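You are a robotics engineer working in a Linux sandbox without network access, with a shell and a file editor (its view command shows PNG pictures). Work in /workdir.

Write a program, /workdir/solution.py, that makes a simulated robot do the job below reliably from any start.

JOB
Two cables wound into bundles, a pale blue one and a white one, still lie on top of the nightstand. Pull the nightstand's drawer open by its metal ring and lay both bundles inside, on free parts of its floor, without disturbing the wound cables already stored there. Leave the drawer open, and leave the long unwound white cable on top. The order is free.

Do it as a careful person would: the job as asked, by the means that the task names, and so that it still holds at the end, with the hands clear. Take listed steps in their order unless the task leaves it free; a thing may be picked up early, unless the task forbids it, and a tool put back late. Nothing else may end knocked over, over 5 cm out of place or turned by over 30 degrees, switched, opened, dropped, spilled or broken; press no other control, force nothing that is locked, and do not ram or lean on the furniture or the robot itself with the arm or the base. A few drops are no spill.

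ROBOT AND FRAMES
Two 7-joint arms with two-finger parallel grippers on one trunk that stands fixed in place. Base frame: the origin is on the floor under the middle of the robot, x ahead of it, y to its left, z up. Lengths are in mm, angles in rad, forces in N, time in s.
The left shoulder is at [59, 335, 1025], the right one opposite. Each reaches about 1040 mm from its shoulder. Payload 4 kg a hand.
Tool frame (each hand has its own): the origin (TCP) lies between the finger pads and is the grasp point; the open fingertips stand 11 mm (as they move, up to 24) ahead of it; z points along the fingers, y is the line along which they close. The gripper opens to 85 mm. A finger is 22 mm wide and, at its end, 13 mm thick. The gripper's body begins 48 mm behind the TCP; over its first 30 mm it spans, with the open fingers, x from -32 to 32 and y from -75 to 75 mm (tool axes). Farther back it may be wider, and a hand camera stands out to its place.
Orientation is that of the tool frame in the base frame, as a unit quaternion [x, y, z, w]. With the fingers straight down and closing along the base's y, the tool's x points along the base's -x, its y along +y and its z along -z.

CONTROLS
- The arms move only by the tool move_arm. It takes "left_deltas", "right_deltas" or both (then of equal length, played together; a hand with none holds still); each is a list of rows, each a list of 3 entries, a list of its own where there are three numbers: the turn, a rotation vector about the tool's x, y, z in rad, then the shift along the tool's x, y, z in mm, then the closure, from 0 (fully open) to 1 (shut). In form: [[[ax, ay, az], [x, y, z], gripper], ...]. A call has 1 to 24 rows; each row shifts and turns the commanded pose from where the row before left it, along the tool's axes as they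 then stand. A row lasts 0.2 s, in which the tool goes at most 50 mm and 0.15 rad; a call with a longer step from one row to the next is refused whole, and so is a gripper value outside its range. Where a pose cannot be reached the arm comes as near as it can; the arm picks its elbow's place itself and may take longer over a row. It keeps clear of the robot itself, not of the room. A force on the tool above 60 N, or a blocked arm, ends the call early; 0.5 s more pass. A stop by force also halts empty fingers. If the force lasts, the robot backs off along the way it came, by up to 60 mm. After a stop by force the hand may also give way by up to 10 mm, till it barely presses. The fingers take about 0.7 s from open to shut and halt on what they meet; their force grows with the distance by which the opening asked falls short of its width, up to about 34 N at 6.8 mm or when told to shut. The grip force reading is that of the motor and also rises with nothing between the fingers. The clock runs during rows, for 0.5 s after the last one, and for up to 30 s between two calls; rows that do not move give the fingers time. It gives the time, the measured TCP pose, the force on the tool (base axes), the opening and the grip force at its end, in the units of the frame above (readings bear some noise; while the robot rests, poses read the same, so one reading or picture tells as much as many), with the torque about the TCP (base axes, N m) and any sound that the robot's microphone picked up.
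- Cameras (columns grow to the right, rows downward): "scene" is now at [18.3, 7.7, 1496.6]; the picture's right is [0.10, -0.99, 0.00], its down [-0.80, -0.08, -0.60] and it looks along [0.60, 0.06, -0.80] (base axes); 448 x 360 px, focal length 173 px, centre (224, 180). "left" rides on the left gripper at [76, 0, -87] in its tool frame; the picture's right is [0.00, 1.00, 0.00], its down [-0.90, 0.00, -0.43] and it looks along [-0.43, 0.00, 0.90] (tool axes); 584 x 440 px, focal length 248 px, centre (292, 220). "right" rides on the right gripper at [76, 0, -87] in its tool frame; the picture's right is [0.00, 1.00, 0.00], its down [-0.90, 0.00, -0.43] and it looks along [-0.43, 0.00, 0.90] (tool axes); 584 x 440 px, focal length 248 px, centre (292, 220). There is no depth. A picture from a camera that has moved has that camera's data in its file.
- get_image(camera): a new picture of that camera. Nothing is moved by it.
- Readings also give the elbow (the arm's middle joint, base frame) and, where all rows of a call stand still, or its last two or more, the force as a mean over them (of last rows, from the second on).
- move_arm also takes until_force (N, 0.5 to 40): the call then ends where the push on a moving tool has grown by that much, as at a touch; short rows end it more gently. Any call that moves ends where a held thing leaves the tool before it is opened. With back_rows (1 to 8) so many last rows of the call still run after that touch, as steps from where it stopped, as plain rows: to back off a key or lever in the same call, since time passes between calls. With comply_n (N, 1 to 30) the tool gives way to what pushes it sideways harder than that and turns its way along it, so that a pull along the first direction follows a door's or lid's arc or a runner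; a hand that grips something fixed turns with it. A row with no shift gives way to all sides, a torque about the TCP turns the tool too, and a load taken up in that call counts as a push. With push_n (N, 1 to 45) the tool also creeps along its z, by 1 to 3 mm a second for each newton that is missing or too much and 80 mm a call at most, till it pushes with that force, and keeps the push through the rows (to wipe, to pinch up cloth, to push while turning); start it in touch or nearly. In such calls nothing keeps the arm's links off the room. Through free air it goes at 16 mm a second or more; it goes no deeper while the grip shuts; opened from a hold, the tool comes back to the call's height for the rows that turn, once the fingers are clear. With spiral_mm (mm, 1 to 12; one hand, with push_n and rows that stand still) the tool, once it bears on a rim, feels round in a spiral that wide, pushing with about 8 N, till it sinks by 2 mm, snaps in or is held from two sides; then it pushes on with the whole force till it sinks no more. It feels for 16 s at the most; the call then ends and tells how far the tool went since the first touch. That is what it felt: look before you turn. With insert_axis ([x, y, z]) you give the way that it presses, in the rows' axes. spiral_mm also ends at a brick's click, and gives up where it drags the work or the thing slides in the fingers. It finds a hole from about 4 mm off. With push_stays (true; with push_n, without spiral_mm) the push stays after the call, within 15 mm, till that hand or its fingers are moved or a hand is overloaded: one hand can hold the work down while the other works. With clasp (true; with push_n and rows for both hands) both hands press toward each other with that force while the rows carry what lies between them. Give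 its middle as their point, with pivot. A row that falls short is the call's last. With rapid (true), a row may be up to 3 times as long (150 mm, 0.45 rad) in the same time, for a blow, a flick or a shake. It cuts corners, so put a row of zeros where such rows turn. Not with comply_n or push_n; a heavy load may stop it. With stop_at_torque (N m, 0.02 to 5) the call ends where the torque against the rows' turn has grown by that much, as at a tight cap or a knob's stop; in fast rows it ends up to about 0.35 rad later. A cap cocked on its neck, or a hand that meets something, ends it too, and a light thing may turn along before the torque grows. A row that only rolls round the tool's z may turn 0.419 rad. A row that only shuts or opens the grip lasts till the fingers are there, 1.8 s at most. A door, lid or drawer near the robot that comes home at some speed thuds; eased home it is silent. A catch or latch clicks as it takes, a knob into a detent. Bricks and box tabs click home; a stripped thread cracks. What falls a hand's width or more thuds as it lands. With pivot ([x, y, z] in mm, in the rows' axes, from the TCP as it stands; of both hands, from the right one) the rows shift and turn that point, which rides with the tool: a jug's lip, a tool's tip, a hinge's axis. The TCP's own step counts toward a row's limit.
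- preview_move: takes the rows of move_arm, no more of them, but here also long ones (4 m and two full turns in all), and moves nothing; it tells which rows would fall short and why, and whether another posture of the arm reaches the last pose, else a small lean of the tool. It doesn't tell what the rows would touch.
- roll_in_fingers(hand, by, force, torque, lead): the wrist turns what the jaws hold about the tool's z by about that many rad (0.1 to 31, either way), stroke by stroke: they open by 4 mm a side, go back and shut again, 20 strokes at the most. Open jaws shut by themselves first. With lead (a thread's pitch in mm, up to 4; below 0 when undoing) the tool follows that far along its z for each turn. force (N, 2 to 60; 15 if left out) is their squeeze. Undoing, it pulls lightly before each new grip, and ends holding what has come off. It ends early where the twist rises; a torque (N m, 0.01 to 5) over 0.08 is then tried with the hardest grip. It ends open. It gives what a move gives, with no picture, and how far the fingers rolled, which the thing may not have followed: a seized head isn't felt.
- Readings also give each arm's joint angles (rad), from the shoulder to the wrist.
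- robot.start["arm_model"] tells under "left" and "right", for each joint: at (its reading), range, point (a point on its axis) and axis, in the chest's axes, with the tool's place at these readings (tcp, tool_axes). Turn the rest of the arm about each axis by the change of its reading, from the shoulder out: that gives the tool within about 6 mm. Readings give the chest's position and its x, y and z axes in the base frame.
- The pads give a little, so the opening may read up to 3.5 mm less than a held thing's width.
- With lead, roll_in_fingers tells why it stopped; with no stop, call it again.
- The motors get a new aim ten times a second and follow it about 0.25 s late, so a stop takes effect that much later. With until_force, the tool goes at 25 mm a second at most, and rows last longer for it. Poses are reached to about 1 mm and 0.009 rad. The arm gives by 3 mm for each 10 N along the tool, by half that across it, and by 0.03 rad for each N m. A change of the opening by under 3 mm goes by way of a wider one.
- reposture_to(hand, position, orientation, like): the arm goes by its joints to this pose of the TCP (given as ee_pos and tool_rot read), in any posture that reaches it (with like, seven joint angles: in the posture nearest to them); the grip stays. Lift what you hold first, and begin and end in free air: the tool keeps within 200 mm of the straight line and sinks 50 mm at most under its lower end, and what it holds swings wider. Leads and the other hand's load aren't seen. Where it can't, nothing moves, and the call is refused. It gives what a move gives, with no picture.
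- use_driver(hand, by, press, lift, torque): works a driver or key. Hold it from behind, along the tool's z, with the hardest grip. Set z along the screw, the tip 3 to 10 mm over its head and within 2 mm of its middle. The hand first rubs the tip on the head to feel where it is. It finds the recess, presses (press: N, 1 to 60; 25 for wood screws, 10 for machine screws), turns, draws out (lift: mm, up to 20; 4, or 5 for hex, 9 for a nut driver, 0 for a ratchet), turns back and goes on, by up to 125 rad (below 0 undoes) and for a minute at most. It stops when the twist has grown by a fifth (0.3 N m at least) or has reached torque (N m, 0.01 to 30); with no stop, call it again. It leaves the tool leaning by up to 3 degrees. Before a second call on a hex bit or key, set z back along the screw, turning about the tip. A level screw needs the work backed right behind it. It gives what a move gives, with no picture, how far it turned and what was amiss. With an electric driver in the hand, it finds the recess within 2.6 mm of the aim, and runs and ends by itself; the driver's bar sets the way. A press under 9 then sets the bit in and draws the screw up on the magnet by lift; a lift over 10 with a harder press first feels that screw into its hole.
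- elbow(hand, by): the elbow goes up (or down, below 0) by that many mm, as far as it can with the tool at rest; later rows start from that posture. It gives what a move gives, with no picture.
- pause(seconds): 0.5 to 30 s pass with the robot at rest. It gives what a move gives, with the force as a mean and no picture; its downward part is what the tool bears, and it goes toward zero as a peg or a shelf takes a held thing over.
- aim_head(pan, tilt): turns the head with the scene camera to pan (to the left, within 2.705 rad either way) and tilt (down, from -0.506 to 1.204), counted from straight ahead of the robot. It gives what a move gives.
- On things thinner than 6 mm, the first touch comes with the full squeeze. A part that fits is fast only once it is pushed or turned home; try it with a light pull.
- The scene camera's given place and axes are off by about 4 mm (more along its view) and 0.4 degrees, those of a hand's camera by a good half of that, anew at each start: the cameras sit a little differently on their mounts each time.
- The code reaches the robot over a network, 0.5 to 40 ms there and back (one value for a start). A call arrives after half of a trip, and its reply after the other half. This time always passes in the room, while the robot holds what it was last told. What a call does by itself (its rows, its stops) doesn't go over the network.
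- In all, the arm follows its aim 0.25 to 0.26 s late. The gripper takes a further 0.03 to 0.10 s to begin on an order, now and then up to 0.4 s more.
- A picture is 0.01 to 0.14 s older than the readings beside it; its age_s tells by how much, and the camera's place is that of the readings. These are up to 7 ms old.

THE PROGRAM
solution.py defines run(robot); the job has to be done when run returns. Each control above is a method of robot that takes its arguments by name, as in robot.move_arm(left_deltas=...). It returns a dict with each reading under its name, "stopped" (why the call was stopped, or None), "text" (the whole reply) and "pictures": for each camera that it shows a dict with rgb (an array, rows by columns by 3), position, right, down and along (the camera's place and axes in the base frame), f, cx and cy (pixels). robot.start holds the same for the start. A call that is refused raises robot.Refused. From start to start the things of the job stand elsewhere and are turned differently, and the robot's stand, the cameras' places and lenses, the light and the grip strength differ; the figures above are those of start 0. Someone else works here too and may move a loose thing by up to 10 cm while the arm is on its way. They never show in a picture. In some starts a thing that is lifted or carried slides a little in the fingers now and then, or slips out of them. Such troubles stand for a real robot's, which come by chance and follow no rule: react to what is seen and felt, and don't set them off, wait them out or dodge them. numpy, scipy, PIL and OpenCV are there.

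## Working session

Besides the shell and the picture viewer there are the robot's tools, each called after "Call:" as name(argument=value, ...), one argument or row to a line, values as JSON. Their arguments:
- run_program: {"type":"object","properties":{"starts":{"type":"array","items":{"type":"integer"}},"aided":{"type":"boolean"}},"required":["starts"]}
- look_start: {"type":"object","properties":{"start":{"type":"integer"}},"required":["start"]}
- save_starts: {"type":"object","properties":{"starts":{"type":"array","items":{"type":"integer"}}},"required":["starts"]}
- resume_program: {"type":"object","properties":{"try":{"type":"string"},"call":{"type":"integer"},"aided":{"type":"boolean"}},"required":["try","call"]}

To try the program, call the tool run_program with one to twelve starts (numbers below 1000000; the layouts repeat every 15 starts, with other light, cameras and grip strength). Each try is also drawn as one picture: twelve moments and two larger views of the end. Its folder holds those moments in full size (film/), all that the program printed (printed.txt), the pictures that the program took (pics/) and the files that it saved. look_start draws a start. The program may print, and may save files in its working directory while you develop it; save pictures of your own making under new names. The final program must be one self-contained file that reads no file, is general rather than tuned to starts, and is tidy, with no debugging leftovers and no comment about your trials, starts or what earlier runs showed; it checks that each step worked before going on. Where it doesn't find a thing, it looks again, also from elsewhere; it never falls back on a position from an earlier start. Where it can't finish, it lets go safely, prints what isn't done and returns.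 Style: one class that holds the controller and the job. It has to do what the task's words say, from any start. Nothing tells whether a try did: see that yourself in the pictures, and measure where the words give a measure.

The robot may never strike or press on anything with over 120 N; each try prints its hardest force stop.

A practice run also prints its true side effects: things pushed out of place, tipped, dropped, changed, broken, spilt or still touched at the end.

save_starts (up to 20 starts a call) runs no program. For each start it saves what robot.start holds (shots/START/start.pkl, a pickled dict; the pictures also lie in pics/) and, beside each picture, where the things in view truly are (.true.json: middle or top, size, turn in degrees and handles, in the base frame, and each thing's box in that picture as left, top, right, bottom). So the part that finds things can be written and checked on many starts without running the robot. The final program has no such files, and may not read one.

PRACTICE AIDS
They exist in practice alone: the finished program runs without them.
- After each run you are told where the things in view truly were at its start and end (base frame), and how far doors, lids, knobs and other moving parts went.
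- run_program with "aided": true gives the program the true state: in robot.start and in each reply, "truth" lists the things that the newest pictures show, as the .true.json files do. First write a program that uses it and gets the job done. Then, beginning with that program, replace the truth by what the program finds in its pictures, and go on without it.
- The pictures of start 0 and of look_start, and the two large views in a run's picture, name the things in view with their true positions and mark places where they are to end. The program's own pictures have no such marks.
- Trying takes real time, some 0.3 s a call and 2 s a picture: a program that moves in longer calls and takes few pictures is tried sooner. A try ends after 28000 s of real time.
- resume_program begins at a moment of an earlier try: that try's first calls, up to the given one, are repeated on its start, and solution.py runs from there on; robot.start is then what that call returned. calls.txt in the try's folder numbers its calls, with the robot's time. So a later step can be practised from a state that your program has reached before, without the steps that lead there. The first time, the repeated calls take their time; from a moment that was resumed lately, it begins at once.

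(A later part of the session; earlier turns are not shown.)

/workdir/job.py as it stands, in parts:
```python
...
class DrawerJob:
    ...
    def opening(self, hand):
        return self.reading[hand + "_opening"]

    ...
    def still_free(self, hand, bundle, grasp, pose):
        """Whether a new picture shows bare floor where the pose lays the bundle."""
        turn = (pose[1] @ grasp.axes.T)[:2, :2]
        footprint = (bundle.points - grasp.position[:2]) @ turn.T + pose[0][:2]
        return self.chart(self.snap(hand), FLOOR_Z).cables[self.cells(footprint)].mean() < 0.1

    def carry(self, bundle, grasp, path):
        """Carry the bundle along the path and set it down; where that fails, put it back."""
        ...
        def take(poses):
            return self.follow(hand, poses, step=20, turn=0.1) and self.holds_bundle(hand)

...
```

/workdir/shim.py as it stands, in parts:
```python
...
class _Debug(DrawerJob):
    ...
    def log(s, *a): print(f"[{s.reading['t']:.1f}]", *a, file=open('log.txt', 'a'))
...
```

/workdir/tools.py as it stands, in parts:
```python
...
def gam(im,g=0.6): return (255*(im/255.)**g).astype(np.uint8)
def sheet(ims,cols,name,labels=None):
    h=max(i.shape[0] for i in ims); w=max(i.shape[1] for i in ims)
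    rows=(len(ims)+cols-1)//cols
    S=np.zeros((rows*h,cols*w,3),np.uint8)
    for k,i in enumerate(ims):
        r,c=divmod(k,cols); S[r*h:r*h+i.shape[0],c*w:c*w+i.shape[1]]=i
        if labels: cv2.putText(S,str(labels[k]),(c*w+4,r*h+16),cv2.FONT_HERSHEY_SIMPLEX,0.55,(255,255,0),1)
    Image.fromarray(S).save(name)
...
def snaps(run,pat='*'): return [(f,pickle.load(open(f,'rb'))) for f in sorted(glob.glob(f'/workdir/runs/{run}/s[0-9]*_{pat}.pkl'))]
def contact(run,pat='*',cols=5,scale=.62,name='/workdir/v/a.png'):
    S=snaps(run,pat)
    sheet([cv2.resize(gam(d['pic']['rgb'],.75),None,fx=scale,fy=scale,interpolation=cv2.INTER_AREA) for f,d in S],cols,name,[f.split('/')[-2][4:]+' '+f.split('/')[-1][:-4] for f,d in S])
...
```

```bash
cd /workdir && sed -n 330,640p job.py
```

```text
    @staticmethod
    def points_of(mask):
        return np.argwhere(mask) + (CHART_X[0], CHART_Y[0])

    @staticmethod
    def cells(points):
        """The index into a chart for these (x, y) points."""
        index = np.round(points - np.array([CHART_X[0], CHART_Y[0]])).astype(int)
        return tuple(np.moveaxis(np.clip(index, 0, (len(CHART_X) - 1, len(CHART_Y) - 1)), -1, 0))

    def bundles(self, chart):
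        """The thick, compact shapes in the chart, other than those settled in the drawer."""
        holes, _ = ndimage.label(~chart.cables)
        solid = chart.cables | (np.bincount(holes.ravel()) < 450)[holes]
        thick = self.opened(solid, 8)
        if chart.level == FLOOR_Z:
            solid = self.opened(solid & (self.distance_to(self.settled) > 5), 3.5)
        pieces, _ = ndimage.label(solid)
        cores, _ = ndimage.label(self.opened(solid, 8))
        thickness = self.distance_to(~solid)
        found = []
        for label in np.flatnonzero(np.bincount(cores.ravel())[1:] > 700) + 1:
            core = cores == label
            shape = pieces == pieces[core][0]
            if np.ptp(np.argwhere(shape), axis=0).max() > 125:
                shape &= self.distance_to(core) < 5
            points, apart = self.points_of(shape), self.distance_to(shape)
            if thickness[core].max() > 11.5 and not any((shape & b.shape).any() for b in found):
                found.append(SimpleNamespace(
                    shape=shape, points=points, centre=points.mean(axis=0), level=chart.level,
                    others=self.points_of(chart.cables & (apart > 3) & (apart < 70))[::3],
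                    lumps=self.points_of(thick & (apart > 3))[::3],
                    alone=not thick[(apart > 3) & (apart < 7)].any(),
                    whole=chart.seen[apart < 3].all()))
        return found

    # ------------------------------------------------------------------ finding the nightstand

    def find_roughly(self, view):
        """Place the frame by the nightstand's outline in a picture of the head's camera."""
        across = np.linspace(25 - TOP_HALF_WIDTH, TOP_HALF_WIDTH - 25, 5)
        beside = (-TOP_HALF_WIDTH - 35, TOP_HALF_WIDTH + 35)
        inside = [*product((30, 150, 270), across, (TOP_Z,)), *product((0,), across, (90, 250, 420))]
        outside = [*product((-30, -90), across, (0,)), *product((0,), beside, (90, 250, 420)),
                   *product((30, 150), beside, (TOP_Z,))]
        self.origin, self.turn = np.array([700.0, 0, 0]), np.eye(3)
        for spans, steps in (((480, 900, 84 * DEGREE), (30, 30, 7 * DEGREE)),
                             ((40, 40, 10 * DEGREE), (8, 8, 2 * DEGREE))):
            shift, score = self.fit(view, inside, outside, spans, steps)
            self.shift_frame(*shift)
        return score > 0.6

    def find_exactly(self, view):
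        """Correct the frame by the top's edges in a picture from above."""
        def edges(insets):
            across = np.linspace(20 - TOP_HALF_WIDTH, TOP_HALF_WIDTH - 20, 20)
            sides = [side * (TOP_HALF_WIDTH - inset) for inset in insets for side in (-1, 1)]
            return [*product(insets, across, (TOP_Z,)), *product(range(20, 260, 24), sides, (TOP_Z,))]

        for insets, spans, steps in (((8, 25), (80, 80, 18 * DEGREE), (8, 8, 2 * DEGREE)),
                                     ((2, 5, 10), (10, 10, 2.5 * DEGREE), (2, 2, 0.5 * DEGREE)),
                                     ((1, 2, 4), (2, 2, 0.6 * DEGREE), (0.5, 0.5, 0.1 * DEGREE))):
            shift, score = self.fit(view, edges(insets), edges([-i for i in insets]), spans, steps)
            self.shift_frame(*shift)
        score = self.fit(view, edges((6,)), edges((-6,)), (0, 0, 0), (1, 1, 1))[1]
        return score > 0.7 and self.from_base(view.position)[0] > 5

    def find_nightstand(self):
        for hand in HANDS:
            self.park(hand)
        found = self.find_roughly(self.analyse(self.robot.start["pictures"]["scene"]))
        for pan in (0.0, 0.6, -0.6):
            if not found:
                self.reading = self.robot.aim_head(pan=pan, tilt=0.9)
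                found = self.find_roughly(self.snap("scene"))
        if found:
            for view in self.views([(70, 0, 920), (70, 0, 900), (40, 60, 880), (40, -60, 880)], 15 * DEGREE):
                if self.find_exactly(view):
                    return
        raise RuntimeError("the nightstand was not found")

    # ------------------------------------------------------------------ opening the drawer

    def find_ring(self, view):
        """The middle of the ring that hangs on the drawer's front, or None."""
        angles = np.arange(32) * np.pi / 16
        spread = np.arange(-30, 30.1, 0.5)
        places = np.array(list(product(spread - self.pulled - RING_STANDOFF, spread, [RING_Z])))

        def greyness(growth):
            oval = np.stack([0 * angles, (RING_HALF_WIDTH + growth) * np.cos(angles),
                             (RING_HALF_HEIGHT + growth) * np.sin(angles)], axis=1)
            return self.sample(view, (1 - view.wood) * view.clear, places[:, None] + oval).mean(axis=1)

        scores = (greyness(-1) + greyness(1) - greyness(-7) - greyness(7)) / 2
        return places[scores.argmax()] if scores.max() > 0.25 else None

    def ring_pose(self, ring, axes):
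        """The pose with the ring's sides just inside the fingertips."""
        return ring - axes @ (3, 0, self.tip_ahead(2 * RING_HALF_WIDTH + 5) - 7), axes

    def pull_path(self, pose, swing):
        """Poses in which the tool swings up with the ring about its hinge and draws the drawer out."""
        hinge = np.array([-self.pulled - RING_STANDOFF, 0, RING_Z + RING_HALF_HEIGHT])
        way = PULL - self.pulled
        path = []
        for out in np.linspace(0, way, 2 + int(way / 75)):
            turn = self.rotation(swing * min(1, 0.4 + (self.pulled + out) / 110) * Y)
            path.append((hinge - out * X + turn @ (pose[0] - hinge), turn @ pose[1]))
        return path

    def reach_for_ring(self):
        """Bring a hand before the ring in a posture that lasts for the whole pull."""
        ring = np.array([-self.pulled - RING_STANDOFF, 0, RING_Z])
        for (first, last), hand in product(((55, 22), (48, 16), (35, 16), (24, 14)),
                                           self.hands_by_distance(ring - 100 * X)):
            if first < 45 and self.pulled < 60:
                break
            position, axes = self.ring_pose(ring, self.tool_axes(0, first * DEGREE))
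            before = position - 80 * X
            swing = (first - last) * DEGREE
            way = [(before, axes), (position, axes)] + self.pull_path((position, axes), swing)
            if self.travel(hand, (before + 220 * Z, axes), then=way):
                self.grip(hand, RING_GAP)
                if self.follow(hand, way[:1], step=30):
                    return hand, axes, swing
                self.rise(hand, SAFE_Z)
        raise RuntimeError("no hand can reach the drawer's ring")

    def pinch_ring(self, hand, axes):
        """Find the ring, feel for the drawer's front and shut the fingers on the ring's sides."""
        for shift in (0 * X, -25 * X, 40 * Y):
            if shift.any():
                self.nudge(hand, shift)
            ring = self.find_ring(self.snap(hand))
            if ring is not None:
                break
        else:
            return False
        position, _ = self.ring_pose(ring, axes)
        self.follow(hand, [(position - 18 * X, axes)], step=15)
        if not self.feel(hand, (position + 20 * X, axes), 3):
            return False
        front = (self.pose(hand)[0] + axes @ (PAD_HALF_WIDTH, 0, self.tip_ahead(RING_GAP)))[0]
        if self.pulled:
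            self.pulled = max(0.0, -front)
            self.shift_frame(0, ring[1], 0)
        else:
            self.shift_frame(front, ring[1], 0)
        self.follow(hand, [self.ring_pose(np.array([-self.pulled - RING_STANDOFF, 0, RING_Z]), axes)])
        self.grip(hand, 0)
        return self.holds_ring(hand)

    def holds_ring(self, hand):
        return abs(self.opening(hand) - 2 * RING_HALF_WIDTH - 4) < 7

    def pull_ring(self, hand, swing):
        """Draw the drawer out slowly, giving way to the side where the runners ask for it."""
        path = self.pull_path(self.pose(hand), swing)
        for position, axes in path:
            side_force = (np.array(self.reading[hand + "_wrist_force"]) @ self.turn)[1]
            position[1] = self.pose(hand)[0][1] + 0.12 * side_force
            self.follow(hand, [(position, axes)], step=5, turn=0.04, until_force=25)
            if self.reading["stopped"] or not self.holds_ring(hand):
                break
        self.pulled = max(self.pulled, PULL + path[-1][0][0] - self.pose(hand)[0][0])

    def measure_drawer(self, view):
        """How far the drawer is out by its front's edge in a picture from above, or None."""
        across = np.linspace(-FLOOR_HALF_WIDTH, FLOOR_HALF_WIDTH, 24)
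        inside, outside = (list(product(side * np.array([1, 3, 6, 12]) - PULL / 2, across, (RIM_Z,)))
                           for side in (1, -1))
        shift, score = self.fit(view, inside, outside, (PULL / 2 + 25, 0, 0), (1, 1, 1))
        return PULL / 2 - shift[0] if score > 0.5 else None

    def survey_drawer(self):
        """Check how far the drawer is out and chart its floor."""
        middle = 20 - 0.6 * self.pulled
        for view in self.views([(middle, 0, 830), (middle + 30, 50, 850), (70, 0, 920)], 8 * DEGREE):
            out = self.measure_drawer(view)
            if out is None:
                continue
            if abs(out - self.pulled) > 12:
                if self.settled is not None:
                    self.settled = np.roll(self.settled, round(self.pulled - out), axis=0)
                self.pulled = max(0.0, out)
            else:
                view.position = view.position + (out - self.pulled) * self.turn[:, 0]
            self.drawer_chart = self.chart(view, FLOOR_Z)
            return
        raise RuntimeError("the drawer cannot be seen")

    def open_drawer(self):
        for _ in range(4):
            hand, axes, swing = self.reach_for_ring()
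            if self.pinch_ring(hand, axes):
                self.pull_ring(hand, swing)
            self.grip(hand, RING_GAP)
            self.nudge(hand, -8 * X + 25 * Z, step=10)
            self.park(hand)
            self.survey_drawer()
            if self.pulled > OPEN_ENOUGH:
                print(f"The drawer is open by {self.pulled:.0f} mm.")
                return
        raise RuntimeError("the drawer does not come out far enough")

    # ------------------------------------------------------------------ planning a transfer

    def pinch(self, bundle, heading):
        """The best pinch with the pads along heading, or None: flat, central and out of notches."""
        frame = np.array([[np.cos(heading), -np.sin(heading)], [np.sin(heading), np.cos(heading)]])
        along, across = ((bundle.points - bundle.centre) @ frame).T
        others = (bundle.others - bundle.centre) @ frame
        stations, index = np.unique(2 * np.round(along / 2), return_inverse=True)
        flanks = np.full((2, len(stations)), -np.inf)
        np.maximum.at(flanks[0], index, across)
        np.maximum.at(flanks[1], index, -across)
        failures = sum(np.linalg.norm(centre - bundle.centre) < 60 and abs(np.sin(tried - heading)) < 0.4
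                       for centre, tried in self.failed_pinches)
        options = []
        for offset in range(-16, 17, 2):
            under, near = (abs(stations - offset) <= PAD_HALF_WIDTH + margin for margin in (0, 7))
            if under.sum() < PAD_HALF_WIDTH:
                continue
            pads = flanks[:, under].max(axis=1)
            recess = flanks[:, near].max(axis=1) - pads
            play = pads[:, None] - flanks[:, under]
            slack = np.minimum(play, 8).mean(axis=1)
            first, second = (stations[under][side < 1.5] for side in play)
            skew, lever = abs(first[:, None] - second).min(), max(abs(first.mean()), abs(second.mean()))
            width, middle = pads.sum(), (pads[0] - pads[1]) / 2
            hollow = 1 - np.sum(abs(along - offset) < PAD_HALF_WIDTH) / (2 * PAD_HALF_WIDTH * width)
            needed = width + 2 * recess.max()
            gap = min(round(needed) + 16, FULL_OPENING)
            outside = abs(others - (offset, middle)) - (17, gap / 2 + FINGER_THICKNESS)
            room = outside.max(axis=1).min(initial=20)
            if needed < FULL_OPENING - 6:
                options.append(SimpleNamespace(
                    cost=(slack.sum() + slack.min() / 2 + skew / 4 + recess.max() / 3 + lever / 5
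                          + 12 * hollow + np.clip(6 - room, 0, 20) / 3 + 2 * failures),
                    centre=bundle.centre + frame @ (offset, middle),
                    width=width, gap=gap, tip_height=0.5 if room > 0 else 5.0))
        return min(options, key=lambda option: option.cost, default=None)

    def seat(self, pinch, axes, level):
        """The TCP's place with the fingertips just off the surface, and the pads' bite there."""
        tilt_x, tilt_y, steepness = abs(axes[2])
        lowest = max(self.tip_ahead(w) * steepness + PAD_HALF_WIDTH * tilt_x + (w / 2 + 7) * tilt_y
                     for w in (pinch.gap, pinch.width))
        back = (lowest + pinch.tip_height - BUNDLE_MID_Z) / steepness
        position = np.append(pinch.centre, level + BUNDLE_MID_Z) - back * axes[:, 2]
        flat_part = max(0, pinch.width / 2 - BUNDLE_MID_Z)
        return position, self.tip_ahead(pinch.width) - back + 6 * tilt_x - flat_part * tilt_y

    def grasps(self, bundle, current):
        """The grasps within reach, best first; those like the current one are preferred."""
        shoulders = {hand: self.from_base(self.shoulder(hand)) for hand in HANDS}
        pinches = {heading: self.pinch(bundle, heading) for heading in np.arange(72) * 5 * DEGREE}
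        found = []
        for (heading, pinch), pitch in product(pinches.items(), np.arange(0, 61, 6) * DEGREE):
            for roll in np.arange(-24, 25, 4) * DEGREE if pinch else ():
                axes = self.tool_axes(heading, pitch, roll)
                position, bite = self.seat(pinch, axes, bundle.level)
                for hand, shoulder in shoulders.items():
                    stretch = np.linalg.norm(position - WRIST_BEHIND_TCP * axes[:, 2] - shoulder)
                    if stretch > WRIST_REACH or bite < 1:
                        continue
                    bearing = np.arctan2(*(position - shoulder)[1::-1])
                    cost = (pinch.cost + 2 * pitch + 4 * pitch ** 2 + 4 * abs(roll) + max(0, 9 - bite) / 3
                            + max(0, stretch - WRIST_REACH + 20) / 25
                            + 0.4 * (1 - np.cos(heading - bearing)))
                    if current:
                        cost += 2 * (hand != current.hand) + 1.5 * np.linalg.norm(axes - current.axes)
                    found.append(SimpleNamespace(hand=hand, position=position, axes=axes, cost=cost,
                                                 gap=pinch.gap, width=pinch.width, heading=heading))
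        return sorted(found, key=lambda grasp: grasp.cost)

    def spots(self, bundle, grasp):
        """Poses that lay the bundle, level as it was, on free floor: the best one for each turn."""
        chart = self.drawer_chart
        cables = chart.cables
        if bundle.level == FLOOR_Z:
            cables = cables & (self.distance_to(bundle.shape) > 8)
        room = self.distance_to(cables | ~(chart.seen & chart.bounds))
        from_cables = self.distance_to(cables)
        lanes = np.minimum.accumulate(from_cables[::-1])[::-1]
        height = grasp.position[2] - bundle.level + FLOOR_Z
        hand = self.hand_points(grasp.gap) @ grasp.axes.T + height * Z
        footprint = np.vstack([bundle.points[::25] - grasp.position[:2],
                               hand[hand[:, 2] < FLOOR_Z + 35, :2]])
        places = np.array(list(product(np.arange(PANEL - self.pulled, 0, 6),
                                       np.arange(-FLOOR_HALF_WIDTH, FLOOR_HALF_WIDTH, 6), [height])))
        found = []
        for yaw in np.arange(-9, 10) * 15 * DEGREE:
            turn = self.rotation(yaw * Z)
            axes, parts = turn @ grasp.axes, hand @ turn.T
            sunk = parts[parts[:, 2] < RIM_Z + 12]
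            walls = np.min([places[:, 0] + sunk[:, 0].min() + self.pulled - PANEL,
                            -places[:, 0] - parts[parts[:, 2] < TOP_Z + 12, 0].max(),
                            FLOOR_HALF_WIDTH - places[:, 1] - sunk[:, 1].max(),
                            FLOOR_HALF_WIDTH + places[:, 1] + sunk[:, 1].min()], axis=0)
            usable = (walls > 10) & (self.stretch(grasp.hand, places, axes) < WRIST_REACH - 5)
            covered = places[usable, None, :2] + footprint @ turn[:2, :2].T
            cells = self.cells(covered)
            margin = np.minimum(room[cells].min(axis=1), -covered[..., 0].max(axis=1))
            score = (np.minimum(margin, 35) + np.minimum(walls[usable], 25) - 6 * abs(yaw)
                     + 0.3 * np.minimum(lanes[self.cells(places[usable, :2])], 50)
                     + 0.1 * from_cables[cells].min(axis=1)
                     - 0.15 * places[usable, 0] * (self.stowed < BUNDLES - 1))
            if (margin > 12).any():
```

```bash
cd /workdir && sed -n 640,920p job.py; cat shim.py; cat exp_drop.py; cat dev.sh
```

```text
            if (margin > 12).any():
                best = np.where(margin > 12, score, -np.inf).argmax()
                found.append((score[best], places[usable][best], yaw))
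        return [spot[1:] for spot in sorted(found, key=lambda spot: -spot[0])]

    def carry_paths(self, grasp, place, yaw):
        """Ways from the grasp up, across and down to the place; first one that passes over no cable."""
        height = max(grasp.position[2], place[2]) + CARRY_LIFT
        start, end = np.append(grasp.position[:2], height), np.append(place[:2], height)
        axes = self.rotation(yaw * Z) @ grasp.axes
        ways = [[(2 * start + end) / 3, (start + 2 * end) / 3, end]]
        if grasp.position[2] > TOP_Z:
            from_cables = self.distance_to(self.drawer_chart.cables)
            for lane in end[1] + np.array([0, 25, -25, 50, -50, 75, -75, 100, -100]):
                edge, turning = np.array([30, lane, height]), np.array([end[0], lane, height])
                crossed = np.vstack([np.linspace(edge, turning, 20), np.linspace(turning, end, 10)])
                if abs(lane) < FLOOR_HALF_WIDTH - 60 and from_cables[self.cells(crossed[:, :2])].min() > 35:
                    ways.insert(0, [edge, turning, end])
                    break
        else:
            start[2] = end[2] = TOP_Z + CARRY_LIFT + place[2] - FLOOR_Z
            ways = [[(2 * start + end) / 3, (start + 2 * end) / 3, end]]
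        for way in ways:
            turns = [self.rotation(yaw * part * Z) @ grasp.axes for part in (0, 0.6, 1)]
            yield [(start, grasp.axes), *zip(way, turns), (place, axes)]

    def plans(self, bundle, current):
        """Yield grasps that keep clear of everything, each with a way into the drawer."""
        tried = []
        for grasp in self.grasps(bundle, current):
            if any(grasp.hand == other.hand and np.linalg.norm(grasp.axes - other.axes) < 0.2
                   for other in tried) or not self.keeps_clear(grasp, bundle):
                continue
            tried.append(grasp)
            for place, yaw in self.spots(bundle, grasp)[:2]:
                for carry in self.carry_paths(grasp, place, yaw):
                    yield grasp, carry
            if len(tried) > 20:
                return

    # ------------------------------------------------------------------ moving a bundle

    def survey_top(self):
        """The bundles on the top; if none shows while some are missing, look from elsewhere."""
        for view in self.views([(70, 0, 920), (130, 110, 880), (130, -110, 880)], 20 * DEGREE):
            found = self.bundles(self.chart(view, TOP_Z))
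            if found or self.stowed >= BUNDLES:
                return found
        return []

    def hover(self, grasp, carry, level):
        """Bring the open hand to where it sees the bundle and has only to go straight in."""
        hand, axes = grasp.hand, grasp.axes
        self.closure[hand] = 0.0
        rest = [(grasp.position, axes)] + carry
        if level == TOP_Z:
            return self.travel(hand, (grasp.position - HOVER * axes[:, 2], axes), rest)
        near = (grasp.position - 30 * axes[:, 2], axes)
        return self.travel(hand, (near[0] + (TOP_Z - FLOOR_Z + 25) * Z, axes), [near] + rest)

    def home_in(self, bundle):
        """Hover and look until the bundle lies where the plan has it; give bundle and plan."""
        current = None
        for looks in range(6):
            for grasp, carry in self.plans(bundle, current):
                if self.hover(grasp, carry, bundle.level):
                    break
            else:
                return None
            if current and (bundle.whole or looks > 2) and grasp.hand == current.hand \
                    and np.linalg.norm(grasp.position - current.position) < 12 \
                    and np.linalg.norm(grasp.axes - current.axes) < 0.35:
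                return bundle, grasp, carry
            current = grasp
            seen = self.bundles(self.chart(self.snap(grasp.hand), bundle.level))
            distances = [np.linalg.norm(other.centre - bundle.centre) for other in seen]
            if min(distances, default=np.inf) < 125:
                bundle = seen[np.argmin(distances)]
            elif bundle.level == FLOOR_Z:
                return bundle, grasp, carry
            else:
                return None
        return None

    def still_there(self, hand, bundle):
        """Whether a new picture shows the bundle where it was charted."""
        view = self.snap(hand)
        points = np.column_stack([bundle.points, np.full(len(bundle.points), bundle.level + BUNDLE_MID_Z)])
        visible = self.sample(view, view.clear, points) > 0.9
        return visible.mean() < 0.15 or self.sample(view, view.pale, points[visible]).mean() > 0.65

    def holds_bundle(self, hand):
        return self.closure[hand] == 1 and self.opening(hand) > 8

    def pick(self, bundle, grasp):
        """Go in round the bundle, check that it is there and shut the fingers on it."""
        hand, axes = grasp.hand, grasp.axes
        self.grip(hand, grasp.gap)
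        near = (grasp.position - 35 * axes[:, 2], axes)
        if bundle.level == FLOOR_Z:
            self.feel(hand, near, 6)
        else:
            self.follow(hand, [near], step=20)
        if not self.reading["stopped"]:
            self.feel(hand, (grasp.position, axes), 4)
        if np.linalg.norm(self.pose(hand)[0] - grasp.position) < 5 and self.still_there(hand, bundle):
            self.grip(hand, 0)
        return self.holds_bundle(hand) and self.opening(hand) > grasp.width - 14

    def set_down(self, hand, pose):
        """Lower the held bundle to the pose, or till it bears on what is under it."""
        goal = (pose[0] - 1.5 * Z, pose[1])
        if self.feel(hand, goal, 3) and self.holds_bundle(hand) and self.pose(hand)[0][2] > goal[0][2] + 6:
            self.feel(hand, goal, 8)

    def still_free(self, hand, bundle, grasp, pose):
        """Whether a new picture shows bare floor where the pose lays the bundle."""
        turn = (pose[1] @ grasp.axes.T)[:2, :2]
        footprint = (bundle.points - grasp.position[:2]) @ turn.T + pose[0][:2]
        return self.chart(self.snap(hand), FLOOR_Z).cables[self.cells(footprint)].mean() < 0.1

    def carry(self, bundle, grasp, path):
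        """Carry the bundle along the path and set it down; where that fails, put it back."""
        hand, width = grasp.hand, self.opening(grasp.hand)
        place, axes = path[-1]

        def take(poses):
            return self.follow(hand, poses, step=20, turn=0.1) and self.holds_bundle(hand)

        if (take(path[:1]) and self.opening(hand) > width - 10 and take(path[1:-1])
                and self.still_free(hand, bundle, grasp, path[-1]) and take([(place + 35 * Z, axes)])):
            self.set_down(hand, path[-1])
            return self.holds_bundle(hand)
        if self.holds_bundle(hand):
            self.rise(hand, path[0][0][2])
            if take(path[:1]):
                self.set_down(hand, (grasp.position, grasp.axes))
        return False

    def let_go(self, hand, gap):
        self.grip(hand, gap)
        self.nudge(hand, -30 * self.pose(hand)[1][:, 2], step=10)
        self.rise(hand, BED_Z + 60)

    def transfer(self, bundle):
        """Move the bundle to free floor and tell whether it is then seen to lie there by itself."""
        plan = self.home_in(bundle)
        if plan is None:
            return False
        bundle, grasp, path = plan
        laid = self.pick(bundle, grasp) and self.carry(bundle, grasp, path)
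        self.let_go(grasp.hand, grasp.gap)
        self.survey_drawer()
        if not laid:
            self.failed_pinches.append((bundle.centre, grasp.heading))
        return laid and any(fresh.alone and np.linalg.norm(fresh.centre - path[-1][0][:2]) < 60
                            for fresh in self.bundles(self.drawer_chart))

    def settle(self):
        """Count one more bundle as stowed; all that now lies in the drawer is to stay as it is."""
        self.stowed += 1
        self.settled = self.drawer_chart.cables

    def stow_bundles(self):
        """Lay the bundles from the top in the drawer, and lay anew one that has fallen into it."""
        self.settled = self.drawer_chart.cables
        failures = 0
        for attempts_left in range(TRIES, -1, -1):
            on_top = sorted(self.survey_top(), key=lambda bundle: -bundle.centre[1])
            astray = self.bundles(self.drawer_chart) if self.stowed + len(on_top) < BUNDLES else []
            if not astray:
                self.settled = self.drawer_chart.cables
            waiting = astray or on_top
            if not waiting or self.stowed == BUNDLES or not attempts_left:
                break
            if self.transfer(waiting[failures // 2 % len(waiting)]):
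                print("A bundle is laid in the drawer.")
            elif astray and failures >= 4:
                self.notes.append("a bundle has fallen into the drawer and could not be laid anew")
            else:
                failures += 1
                continue
            self.settle()
            failures = 0
        if self.stowed < BUNDLES or on_top:
            raise RuntimeError(f"{self.stowed} of {BUNDLES} bundles were laid in the drawer and "
                               f"{len(on_top)} can still be seen on the top")

    # ------------------------------------------------------------------ the job

    def clear_hands(self):
        """Set down what a hand still holds and bring both to rest."""
        for hand in HANDS:
            if self.closure[hand] == 1:
                position, axes = self.pose(hand)
                if self.holds_bundle(hand) and position[0] > -self.pulled:
                    self.set_down(hand, (np.append(position[:2], FLOOR_Z), axes))
                self.let_go(hand, self.opening(hand) + 20)
            self.park(hand)

    def run(self):
        try:
            self.find_nightstand()
            self.open_drawer()
            self.stow_bundles()
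        except (RuntimeError, self.robot.Refused) as trouble:
            self.notes.append(str(trouble))
        self.clear_hands()
        print("Not done: " + "; ".join(self.notes) + "." if self.notes
              else "Done: both bundles lie in the open drawer.")


def run(robot):
    DrawerJob(robot).run()


import time as _time, pickle as _pickle
class _Debug(DrawerJob):
    n = 0
    def log(s, *a): print(f"[{s.reading['t']:.1f}]", *a, file=open('log.txt', 'a'))
    def follow(s, hand, path, **kw):
        ok = super().follow(hand, path, **kw); r = s.reading
        s.log('follow', hand, np.round(path[-1][0]), 'err', np.round(s.pose(hand)[0]-path[-1][0], 1), 'F', r[hand+'_wrist_force'], 'op', r[hand+'_opening'], 'q', np.round(r[hand+'_joint angles'], 1).tolist(), 'elb', round(r[hand+'_elbow'][2]), ok, r['stopped'] or '', [l for l in r['text'].split('\n') if 'reach' in l or 'sound' in l or 'heard' in l] or '')
        return ok
    def grip(s, hand, w):
        super().grip(hand, w); s.log('grip', round(w), s.opening(hand), s.reading[hand+'_grip_force'], s.reading['stopped'] or '')
    def feasible(s, hand, path):
        rows = s.rows(hand, path, np.inf, np.inf)
        try: t = s.robot.preview_move(**{hand+'_deltas': rows})['text']
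        except s.robot.Refused as e: s.log('REFUSED', e); return False
        if 'fall short' in t: s.log('  preview', len(rows), t[:150])
        return 'fall short' not in t
    def snap(s, cam):
        v = super().snap(cam); s.n += 1
        d = {k: getattr(v, k) for k in ('rgb', 'position', 'right', 'down', 'along', 'f', 'cx', 'cy')}
        import sys; who = sys._getframe(1).f_code.co_name
        if who == 'views': who = sys._getframe(2).f_code.co_name
        _pickle.dump(dict(pic=d, cam=cam, who=who, origin=s.origin, turn=s.turn, pulled=s.pulled, reading={k: x for k, x in s.reading.items() if k != 'pictures'}), open(f's{s.n:02d}_{who}.pkl', 'wb'))
        return v
    def find_exactly(s, v):
        r = super().find_exactly(v); s.log('EXACT', r, s.origin.round(1), np.degrees(np.arctan2(s.turn[1, 0], s.turn[0, 0])).round(2)); return r
    def park(s, hand):
        was = hand in s.parked; super().park(hand)
        if not was: s.log('PARK', hand, np.round(s.reading[hand+'_joint angles'], 1).tolist(), s.reading['stopped'] or '')
    def pull_ring(s, *a):
        s.log('FRAME', s.origin.round(1)); super().pull_ring(*a); s.log('PULLED', round(s.pulled, 1))
    def still_there(s, *a):
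        r = super().still_there(*a); s.log('THERE', r); return r
    def still_free(s, *a):
        r = super().still_free(*a); s.log('FREE', r); return r
    def find_ring(s, v):
        r = super().find_ring(v); s.log('RING', r); return r
    def bundles(s, *a, **k):
        r = super().bundles(*a, **k); s.log('BUNDLES', [(b.level, (s.origin[:2]+s.turn[:2, :2]@b.centre).round().tolist(), len(b.points), bool(b.whole), bool(b.alone)) for b in r]); return r
    def pick(s, b, g):
        z = g.axes[:, 2]; s.log('PICK', g.hand, g.position.round(), 'head', round(np.degrees(g.heading)), 'tilt', round(np.degrees(np.arccos(-z[2]))), 'roll', round(np.degrees(np.arcsin(g.axes[2, 1]))), 'gap', round(g.gap), 'cost', round(g.cost, 1)); return super().pick(b, g)
def run(robot):
    t = _time.time(); j = _Debug(robot); j.run(); print('real', round(_time.time()-t))

class _Stage(_Debug):
    drops=0
    def carry(s,bundle,grasp,path):
        if not hasattr(s,'rng'): s.rng=np.random.default_rng(int(abs(s.robot.start['left_ee_pos'][0]*10+s.robot.start['right_ee_pos'][1]*1000)))
        if s.drops>=DROPS*(s.stowed+1): return super().carry(bundle,grasp,path)
        s.drops+=1; hand=grasp.hand
        s.follow(hand,path[:1],step=20,turn=.1)
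        rows=s.rows(hand,path[1:-1],20,.1); k=int(s.rng.integers(2,len(rows)+1)); rows=(rows+[[[0,0,0],[0,0,0],1]]*4)[:k+2]
        for r in rows[k-1:]: r[2]=1-min(85,s.opening(hand)+14)/85
        for i in range(0,len(rows),24): s.reading=s.robot.move_arm(**{hand+'_deltas':rows[i:i+24]})
        s.grip(hand,0); s.log('STAGE drop at',s.pose(hand)[0].round(),s.opening(hand))
        if s.holds_bundle(hand): s.grip(hand,85); s.grip(hand,0)
        return False
DROPS=2
def run(robot): _Stage(robot).run()
#!/bin/sh
cat /workdir/job.py /workdir/shim.py > /workdir/solution.py
```

```bash
cd /workdir && cat tools.py && ls runs | tail -20 && ls runs/023_start210 | head -60 && cat brief.py
```

```text
import numpy as np, cv2, json, pickle
from PIL import Image
def gam(im,g=0.6): return (255*(im/255.)**g).astype(np.uint8)
def sheet(ims,cols,name,labels=None):
    h=max(i.shape[0] for i in ims); w=max(i.shape[1] for i in ims)
    rows=(len(ims)+cols-1)//cols
    S=np.zeros((rows*h,cols*w,3),np.uint8)
    for k,i in enumerate(ims):
        r,c=divmod(k,cols); S[r*h:r*h+i.shape[0],c*w:c*w+i.shape[1]]=i
        if labels: cv2.putText(S,str(labels[k]),(c*w+4,r*h+16),cv2.FONT_HERSHEY_SIMPLEX,0.55,(255,255,0),1)
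    Image.fromarray(S).save(name)
def start(i): return pickle.load(open(f'/workdir/shots/{i}/start.pkl','rb'))
def load(f):
    c=json.load(open(f.replace('.png','.json'))); c={k:np.array(v) if isinstance(v,list) else v for k,v in c.items()}
    c['rgb']=np.array(Image.open(f).convert('RGB')); return c
def ray(c,u,v): return c['along']+c['right']*(u-c['cx'])/c['f']+c['down']*(v-c['cy'])/c['f']
def hit(c,u,v,axis,val):
    d=ray(c,u,v); return c['position']+d*(val-c['position'][axis])/d[axis]
def proj(c,p):
    d=np.asarray(p,float)-c['position']; z=d@c['along']; return np.stack([c['cx']+c['f']*(d@c['right'])/z,c['cy']+c['f']*(d@c['down'])/z],-1)
def ortho(c,o,ex,ey,w,h,res=1.):
    a,b=np.meshgrid(np.arange(int(w/res))*res,np.arange(int(h/res))*res)
    P=np.asarray(o,float)+a[...,None]*np.asarray(ex,float)+b[...,None]*np.asarray(ey,float)
    uv=proj(c,P).astype(np.float32)-0.5
    return cv2.remap(c['rgb'],uv[...,0],uv[...,1],cv2.INTER_CUBIC)
def tri(obs):
    A=np.zeros((3,3));b=np.zeros(3)
    for c,u,v in obs:
        d=ray(c,u,v); d/=np.linalg.norm(d); M=np.eye(3)-np.outer(d,d); A+=M;b+=M@c['position']
    return np.linalg.solve(A,b)
def grid(im,step,col=(0,255,0)):
    im=im.copy(); im[::step,::2]=col; im[::2,::step]=col; return im
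import glob
def snaps(run,pat='*'): return [(f,pickle.load(open(f,'rb'))) for f in sorted(glob.glob(f'/workdir/runs/{run}/s[0-9]*_{pat}.pkl'))]
def contact(run,pat='*',cols=5,scale=.62,name='/workdir/v/a.png'):
    S=snaps(run,pat)
    sheet([cv2.resize(gam(d['pic']['rgb'],.75),None,fx=scale,fy=scale,interpolation=cv2.INTER_AREA) for f,d in S],cols,name,[f.split('/')[-2][4:]+' '+f.split('/')[-1][:-4] for f,d in S])
from types import SimpleNamespace as NS
def revive(d,startno=0):
    import job
    j=job.DrawerJob(NS(start=start(startno))); j.reading=d['reading']; j.origin=d['origin']; j.turn=d['turn']; j.pulled=d['pulled']
    return j,j.analyse(d['pic'],d['cam'] if d['cam']!='scene' else None)
def overlay(j,v,level,known=None):
    import job
    c=j.chart(v,level); j.settled=np.zeros_like(c.cables) if known is None else known; B=j.bundles(c)
    x,y=np.meshgrid(job.CHART_X,job.CHART_Y,indexing='ij'); g=np.dstack([x,y,np.full(x.shape,level+13.)])
    im=gam(np.dstack([j.sample(v,v.rgb[...,k],g) for k in range(3)]),.7)
    im[~c.seen]//=3
    def cont(m,col): cv2.drawContours(im,cv2.findContours(m.astype(np.uint8),cv2.RETR_LIST,cv2.CHAIN_APPROX_NONE)[0],-1,col,1)
    im=np.ascontiguousarray(im); cont(c.cables,(255,255,0))
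    for b in B: cont(b.shape,(0,255,0) if b.whole else (255,0,255))
    im=im[::-1,::-1]
    return (im[140:520,50:-50] if level==520 else im[420:800,50:-50]),B
020_start214
020_start215
020_start216
020_start217
020_start218
020_start219
020_start220
020_start222
021_start102
021_start214
021_start3
022_start107
022_start220
022_start4
023_start14
023_start210
023_start214
023_start216
023_start217
023_start222
calls.txt
film
film.png
log.txt
pics
printed.txt
s01_find_nightstand.pkl
s02_pinch_ring.pkl
s03_survey_drawer.pkl
s04_survey_top.pkl
s05_home_in.pkl
s06_still_there.pkl
s07_survey_drawer.pkl
s08_survey_top.pkl
s09_home_in.pkl
s10_still_there.pkl
s11_survey_drawer.pkl
s12_survey_top.pkl
s13_home_in.pkl
s14_home_in.pkl
s15_home_in.pkl
s16_still_there.pkl
s17_still_free.pkl
s18_survey_drawer.pkl
s19_survey_top.pkl
s20_home_in.pkl
s21_still_there.pkl
s22_still_free.pkl
s23_survey_drawer.pkl
s24_survey_top.pkl
s25_home_in.pkl
s26_home_in.pkl
s27_home_in.pkl
s28_home_in.pkl
s29_home_in.pkl
s30_home_in.pkl
s31_survey_top.pkl
s32_home_in.pkl
s33_still_there.pkl
s34_survey_drawer.pkl
s35_survey_top.pkl
s36_survey_top.pkl
s37_home_in.pkl
s38_still_there.pkl
s39_survey_drawer.pkl
s40_survey_top.pkl
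s41_survey_top.pkl
s42_home_in.pkl
s43_still_there.pkl
s44_still_free.pkl
s45_survey_drawer.pkl
s46_survey_top.pkl
s47_survey_top.pkl
s48_home_in.pkl
s49_still_there.pkl
s50_still_free.pkl
s51_survey_drawer.pkl
s52_survey_top.pkl
s53_survey_top.pkl
s54_home_in.pkl
import sys,re,glob
for pat in sys.argv[1:]:
  for d in sorted(glob.glob('/workdir/runs/'+pat)):
    print('==',d.split('/')[-1]); out=None; nprev=0; hov=0
    for l in open(d+'/log.txt'):
        t=l.split(']')[0][1:]
        if 'preview' in l: nprev+=1
        elif 'PULLED' in l: print('  ',l.strip())
        elif 'PICK' in l:
            if out: print(out)
            out=f'   {t} prev{nprev} '+re.sub(r'\s+',' ',l.split('PICK')[1].strip())+' |'; nprev=0; on=False
        elif 'STAGE' in l:
            out=(out or '')+' <'+l.split('STAGE')[1].strip()+'>'; on=False
        elif out and 'FREE False' in l: out+=' NOT-FREE'
        elif out and 'THERE False' in l: out+=' NOT-THERE'
        elif out and 'grip 0 ' in l: w=l.split(); out+=f' g{w[3]}/{w[4]}'; on=True
        elif out and ' grip ' in l: on=False
        elif out and 'follow' in l and on:
            op=re.search(r' op ([-\d.]+)',l)[1]; e=re.search(r'err \[(.*?)\]',l)[1].split()
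            out+=' '+op
            if 'left the tool' in l: 
                g=re.search(r'follow \w+ \[(.*?)\]',l)[1].split(); out+=f' SLIP@{t}{[round(float(a)+float(b)) for a,b in zip(g,e)]}'
            elif 'stopped' in l: out+=f'(T{e[2]})'
        elif 'follow' in l and ' False' in l and out: out+=' [miss '+re.search(r'err \[(.*?)\]',l)[1]+']'
    print(out)
```

```bash
cd /workdir && grep -c "FREE False" runs/023_*/log.txt; grep -c "FREE True" runs/023_*/log.txt; python -c "
from tools import *
contact('023_start21[04]','still_free',cols=4,scale=.6)
"
```

```text
runs/023_start14/log.txt:0
runs/023_start210/log.txt:5
runs/023_start214/log.txt:11
runs/023_start216/log.txt:4
runs/023_start217/log.txt:0
runs/023_start222/log.txt:5
runs/023_start14/log.txt:1
runs/023_start210/log.txt:0
runs/023_start214/log.txt:1
runs/023_start216/log.txt:2
runs/023_start217/log.txt:0
runs/023_start222/log.txt:1
```

View /workdir/v/a.png

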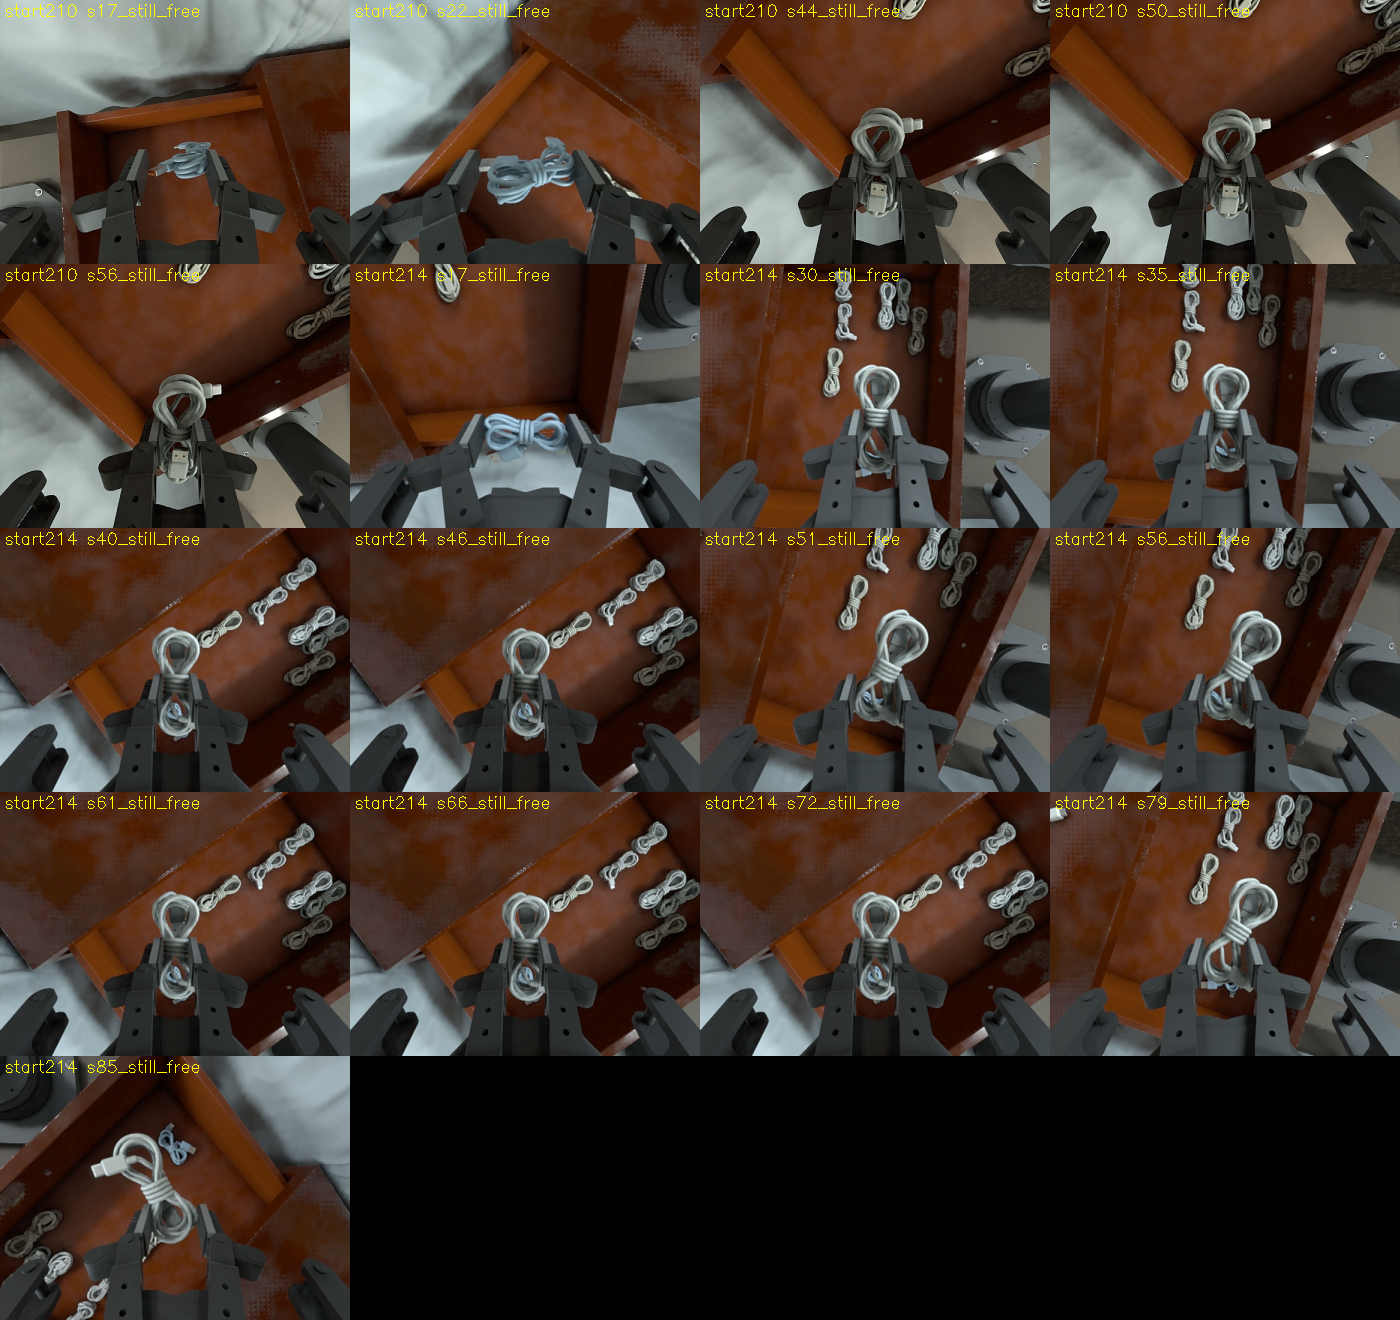

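```bash
cd /workdir && python - <<'E'
import re
s=open('job.py').read()
a=s.index('    def still_free('); b=s.index('    def carry(self, bundle')
s=s[:a]+s[b:]
s=s.replace('''        if (take(path[:1]) and self.opening(hand) > width - 10 and take(path[1:-1])
                and self.still_free(hand, bundle, grasp, path[-1]) and take([(place + 35 * Z, axes)])):
''','''        if take(path[:1]) and self.opening(hand) > width - 10 and take(path[1:-1] + [(place + 35 * Z, axes)]):
''')
open('job.py','w').write(s)
s=open('shim.py').read()
s=s.replace('''    def still_free(s, *a):
        r = super().still_free(*a); s.log('FREE', r); return r
''','').replace('np.arccos(-z[2])','np.arccos(np.clip(-z[2],-1,1))')
open('shim.py','w').write(s)
E
grep -n "STAGE\|PICK\|False" runs/023_start14/log.txt | cut -c1-260 | tail -22
```

```text
40:[80.4] STAGE drop at [-126.  108.  576.] 0.0
51:[96.8] PICK left [-126.  179.  410.] head 55 tilt 30 roll 0 gap 85 cost 7.3
59:[118.6] STAGE drop at [-158.  101.  578.] 0.1
68:[131.7] BUNDLES [(390, [408.0, 438.0], 2530, False, True)]
72:[138.2] PICK left [-119.   72.  406.] head 310 tilt 0 roll 0 gap 85 cost 5.7
82:[162.1] follow left [-165.  137.  404.] err [ 0.5 -1.8  4. ] F [0.7, 0.8, 0.8] op 70.1 q [-0.5, 1.6, -0.0, 1.9, -0.1, -0.4, 0.7] elb 1006 False stopped in row 10 (left hand): the force on the tool changed by as much as was asked; the commanded pose now lies
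93:[177.3] PICK left [118. -74. 544.] head 350 tilt 0 roll 0 gap 50 cost 5.6
101:[188.6] STAGE drop at [-95. -17. 587.] 0.0
112:[198.9] BUNDLES [(390, [491.0, 472.0], 2860, True, False)]
114:[204.7] BUNDLES [(390, [493.0, 474.0], 2867, False, False)]
116:[208.0] BUNDLES [(390, [477.0, 483.0], 1696, False, False)]
118:[210.6] BUNDLES [(390, [480.0, 481.0], 1987, False, False)]
120:[214.3] PICK left [-47.  49. 415.] head 70 tilt 48 roll -4 gap 67 cost 13.6
122:[221.6] follow left [-55.  24. 439.] err [ 0.3  2.8 70.6] F [-1.9, -0.3, 2.3] op 67.1 q [0.7, 1.9, 1.2, 1.2, -0.8, 1.1, -1.8] elb 876 False stopped in row 2 (left hand): the force on the tool changed by as much as was asked; the commanded pose now lies on 
133:[234.8] BUNDLES [(390, [491.0, 471.0], 2874, True, False)]
135:[241.7] BUNDLES [(390, [479.0, 482.0], 1909, False, False)]
137:[245.1] BUNDLES [(390, [483.0, 480.0], 2125, False, False)]
139:[248.7] BUNDLES [(390, [487.0, 479.0], 2317, False, False)]
141:[251.2] PICK left [-48.  50. 415.] head 70 tilt 48 roll -4 gap 66 cost 15.6
143:[257.7] follow left [-55.  25. 439.] err [ 0.2  0.5 71.7] F [-1.2, 0.2, 1.0] op 66.1 q [0.7, 1.9, 1.2, 1.2, -0.8, 1.2, -1.8] elb 874 False stopped in row 24 (left hand): the force on the tool changed by as much as was asked; the commanded pose now lies on 
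154:[272.3] BUNDLES [(390, [492.0, 472.0], 2919, True, False)]
161:[283.4] BUNDLES [(390, [492.0, 472.0], 2919, True, False)]
```

```bash
cd /workdir && sed -n 110,124p runs/023_start14/log.txt | cut -c1-200; ls runs/023_start14/*.pkl | sed 's/.*\///' | tr '\n' ' '; python -c "
from tools import *
S=snaps('023_start14')
S=[s for s in S if 22<=int(s[0].split('/')[-1][1:3])<=29]
sheet([cv2.resize(gam(d['pic']['rgb'],.75),None,fx=.6,fy=.6,interpolation=cv2.INTER_AREA) for f,d in S],4,'v/a.png',[f.split('/')[-1][:-4] for f,d in S])
"
```

```text
[198.9] follow left [  88. -110.  772.] err [-0.5  0.9  1.4] F [-0.3, -1.0, -1.1] op 84.7 q [0.3, 1.0, 0.8, 1.5, -0.7, 0.6, -0.1] elb 1240 True  
[198.9] BUNDLES []
[198.9] BUNDLES [(390, [491.0, 472.0], 2860, True, False)]
[204.7] follow left [-62.  30. 588.] err [-0.  -5.7 -4.1] F [0.4, 0.4, -0.9] op 84.7 q [0.9, 1.8, 1.1, 1.5, -0.8, 0.9, -1.6] elb 929 True  
[204.7] BUNDLES [(390, [493.0, 474.0], 2867, False, False)]
[208.0] follow left [-53.  17. 587.] err [-0.2  2.2  1.7] F [0.4, 0.6, 0.3] op 84.7 q [0.7, 1.9, 1.2, 1.1, -0.7, 1.4, -1.8] elb 897 True  
[208.0] BUNDLES [(390, [477.0, 483.0], 1696, False, False)]
[210.6] follow left [-47.  27. 590.] err [-0.5 -0.9 -0.3] F [-0.2, -0.5, 0.0] op 84.7 q [0.6, 1.8, 1.2, 1.2, -0.8, 1.3, -1.8] elb 925 True  
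[210.6] BUNDLES [(390, [480.0, 481.0], 1987, False, False)]
[214.3] follow left [-54.  27. 590.] err [-0.1  1.7  0.7] F [-1.8, 0.8, 0.1] op 84.7 q [0.7, 1.8, 1.2, 1.3, -0.8, 1.2, -1.7] elb 932 True  
[214.3] PICK left [-47.  49. 415.] head 70 tilt 48 roll -4 gap 67 cost 13.6
[215.3] grip 67 67.0 0.0 
[221.6] follow left [-55.  24. 439.] err [ 0.3  2.8 70.6] F [-1.9, -0.3, 2.3] op 67.1 q [0.7, 1.9, 1.2, 1.2, -0.8, 1.1, -1.8] elb 876 False stopped in row 2 (left hand): the force on the tool changed 
[222.3] grip 67 67.1 0.1 
[223.7] follow left [-61.   5. 530.] err [ 1.  -0.8 -0.5] F [0.0, 1.0, 0.6] op 67.1 q [0.7, 1.9, 1.2, 1.1, -0.8, 1.2, -1.8] elb 891 True  
s01_find_nightstand.pkl s02_pinch_ring.pkl s03_survey_drawer.pkl s04_survey_top.pkl s05_home_in.pkl s06_still_there.pkl s07_survey_drawer.pkl s08_survey_top.pkl s09_home_in.pkl s10_still_there.pkl s11_survey_drawer.pkl s12_survey_top.pkl s13_home_in.pkl s14_home_in.pkl s15_still_there.pkl s16_still_free.pkl s17_survey_drawer.pkl s18_survey_top.pkl s19_home_in.pkl s20_still_there.pkl s21_survey_drawer.pkl s22_survey_top.pkl s23_survey_top.pkl s24_survey_top.pkl s25_home_in.pkl s26_home_in.pkl s27_home_in.pkl s28_survey_drawer.pkl s29_survey_top.pkl s30_survey_top.pkl s31_survey_top.pkl s32_home_in.pkl s33_home_in.pkl s34_home_in.pkl s35_survey_drawer.pkl s36_survey_top.pkl s37_survey_top.pkl s38_survey_top.pkl s39_survey_top.pkl s40_survey_top.pkl s41_survey_top.pkl s42_survey_top.pkl 
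```

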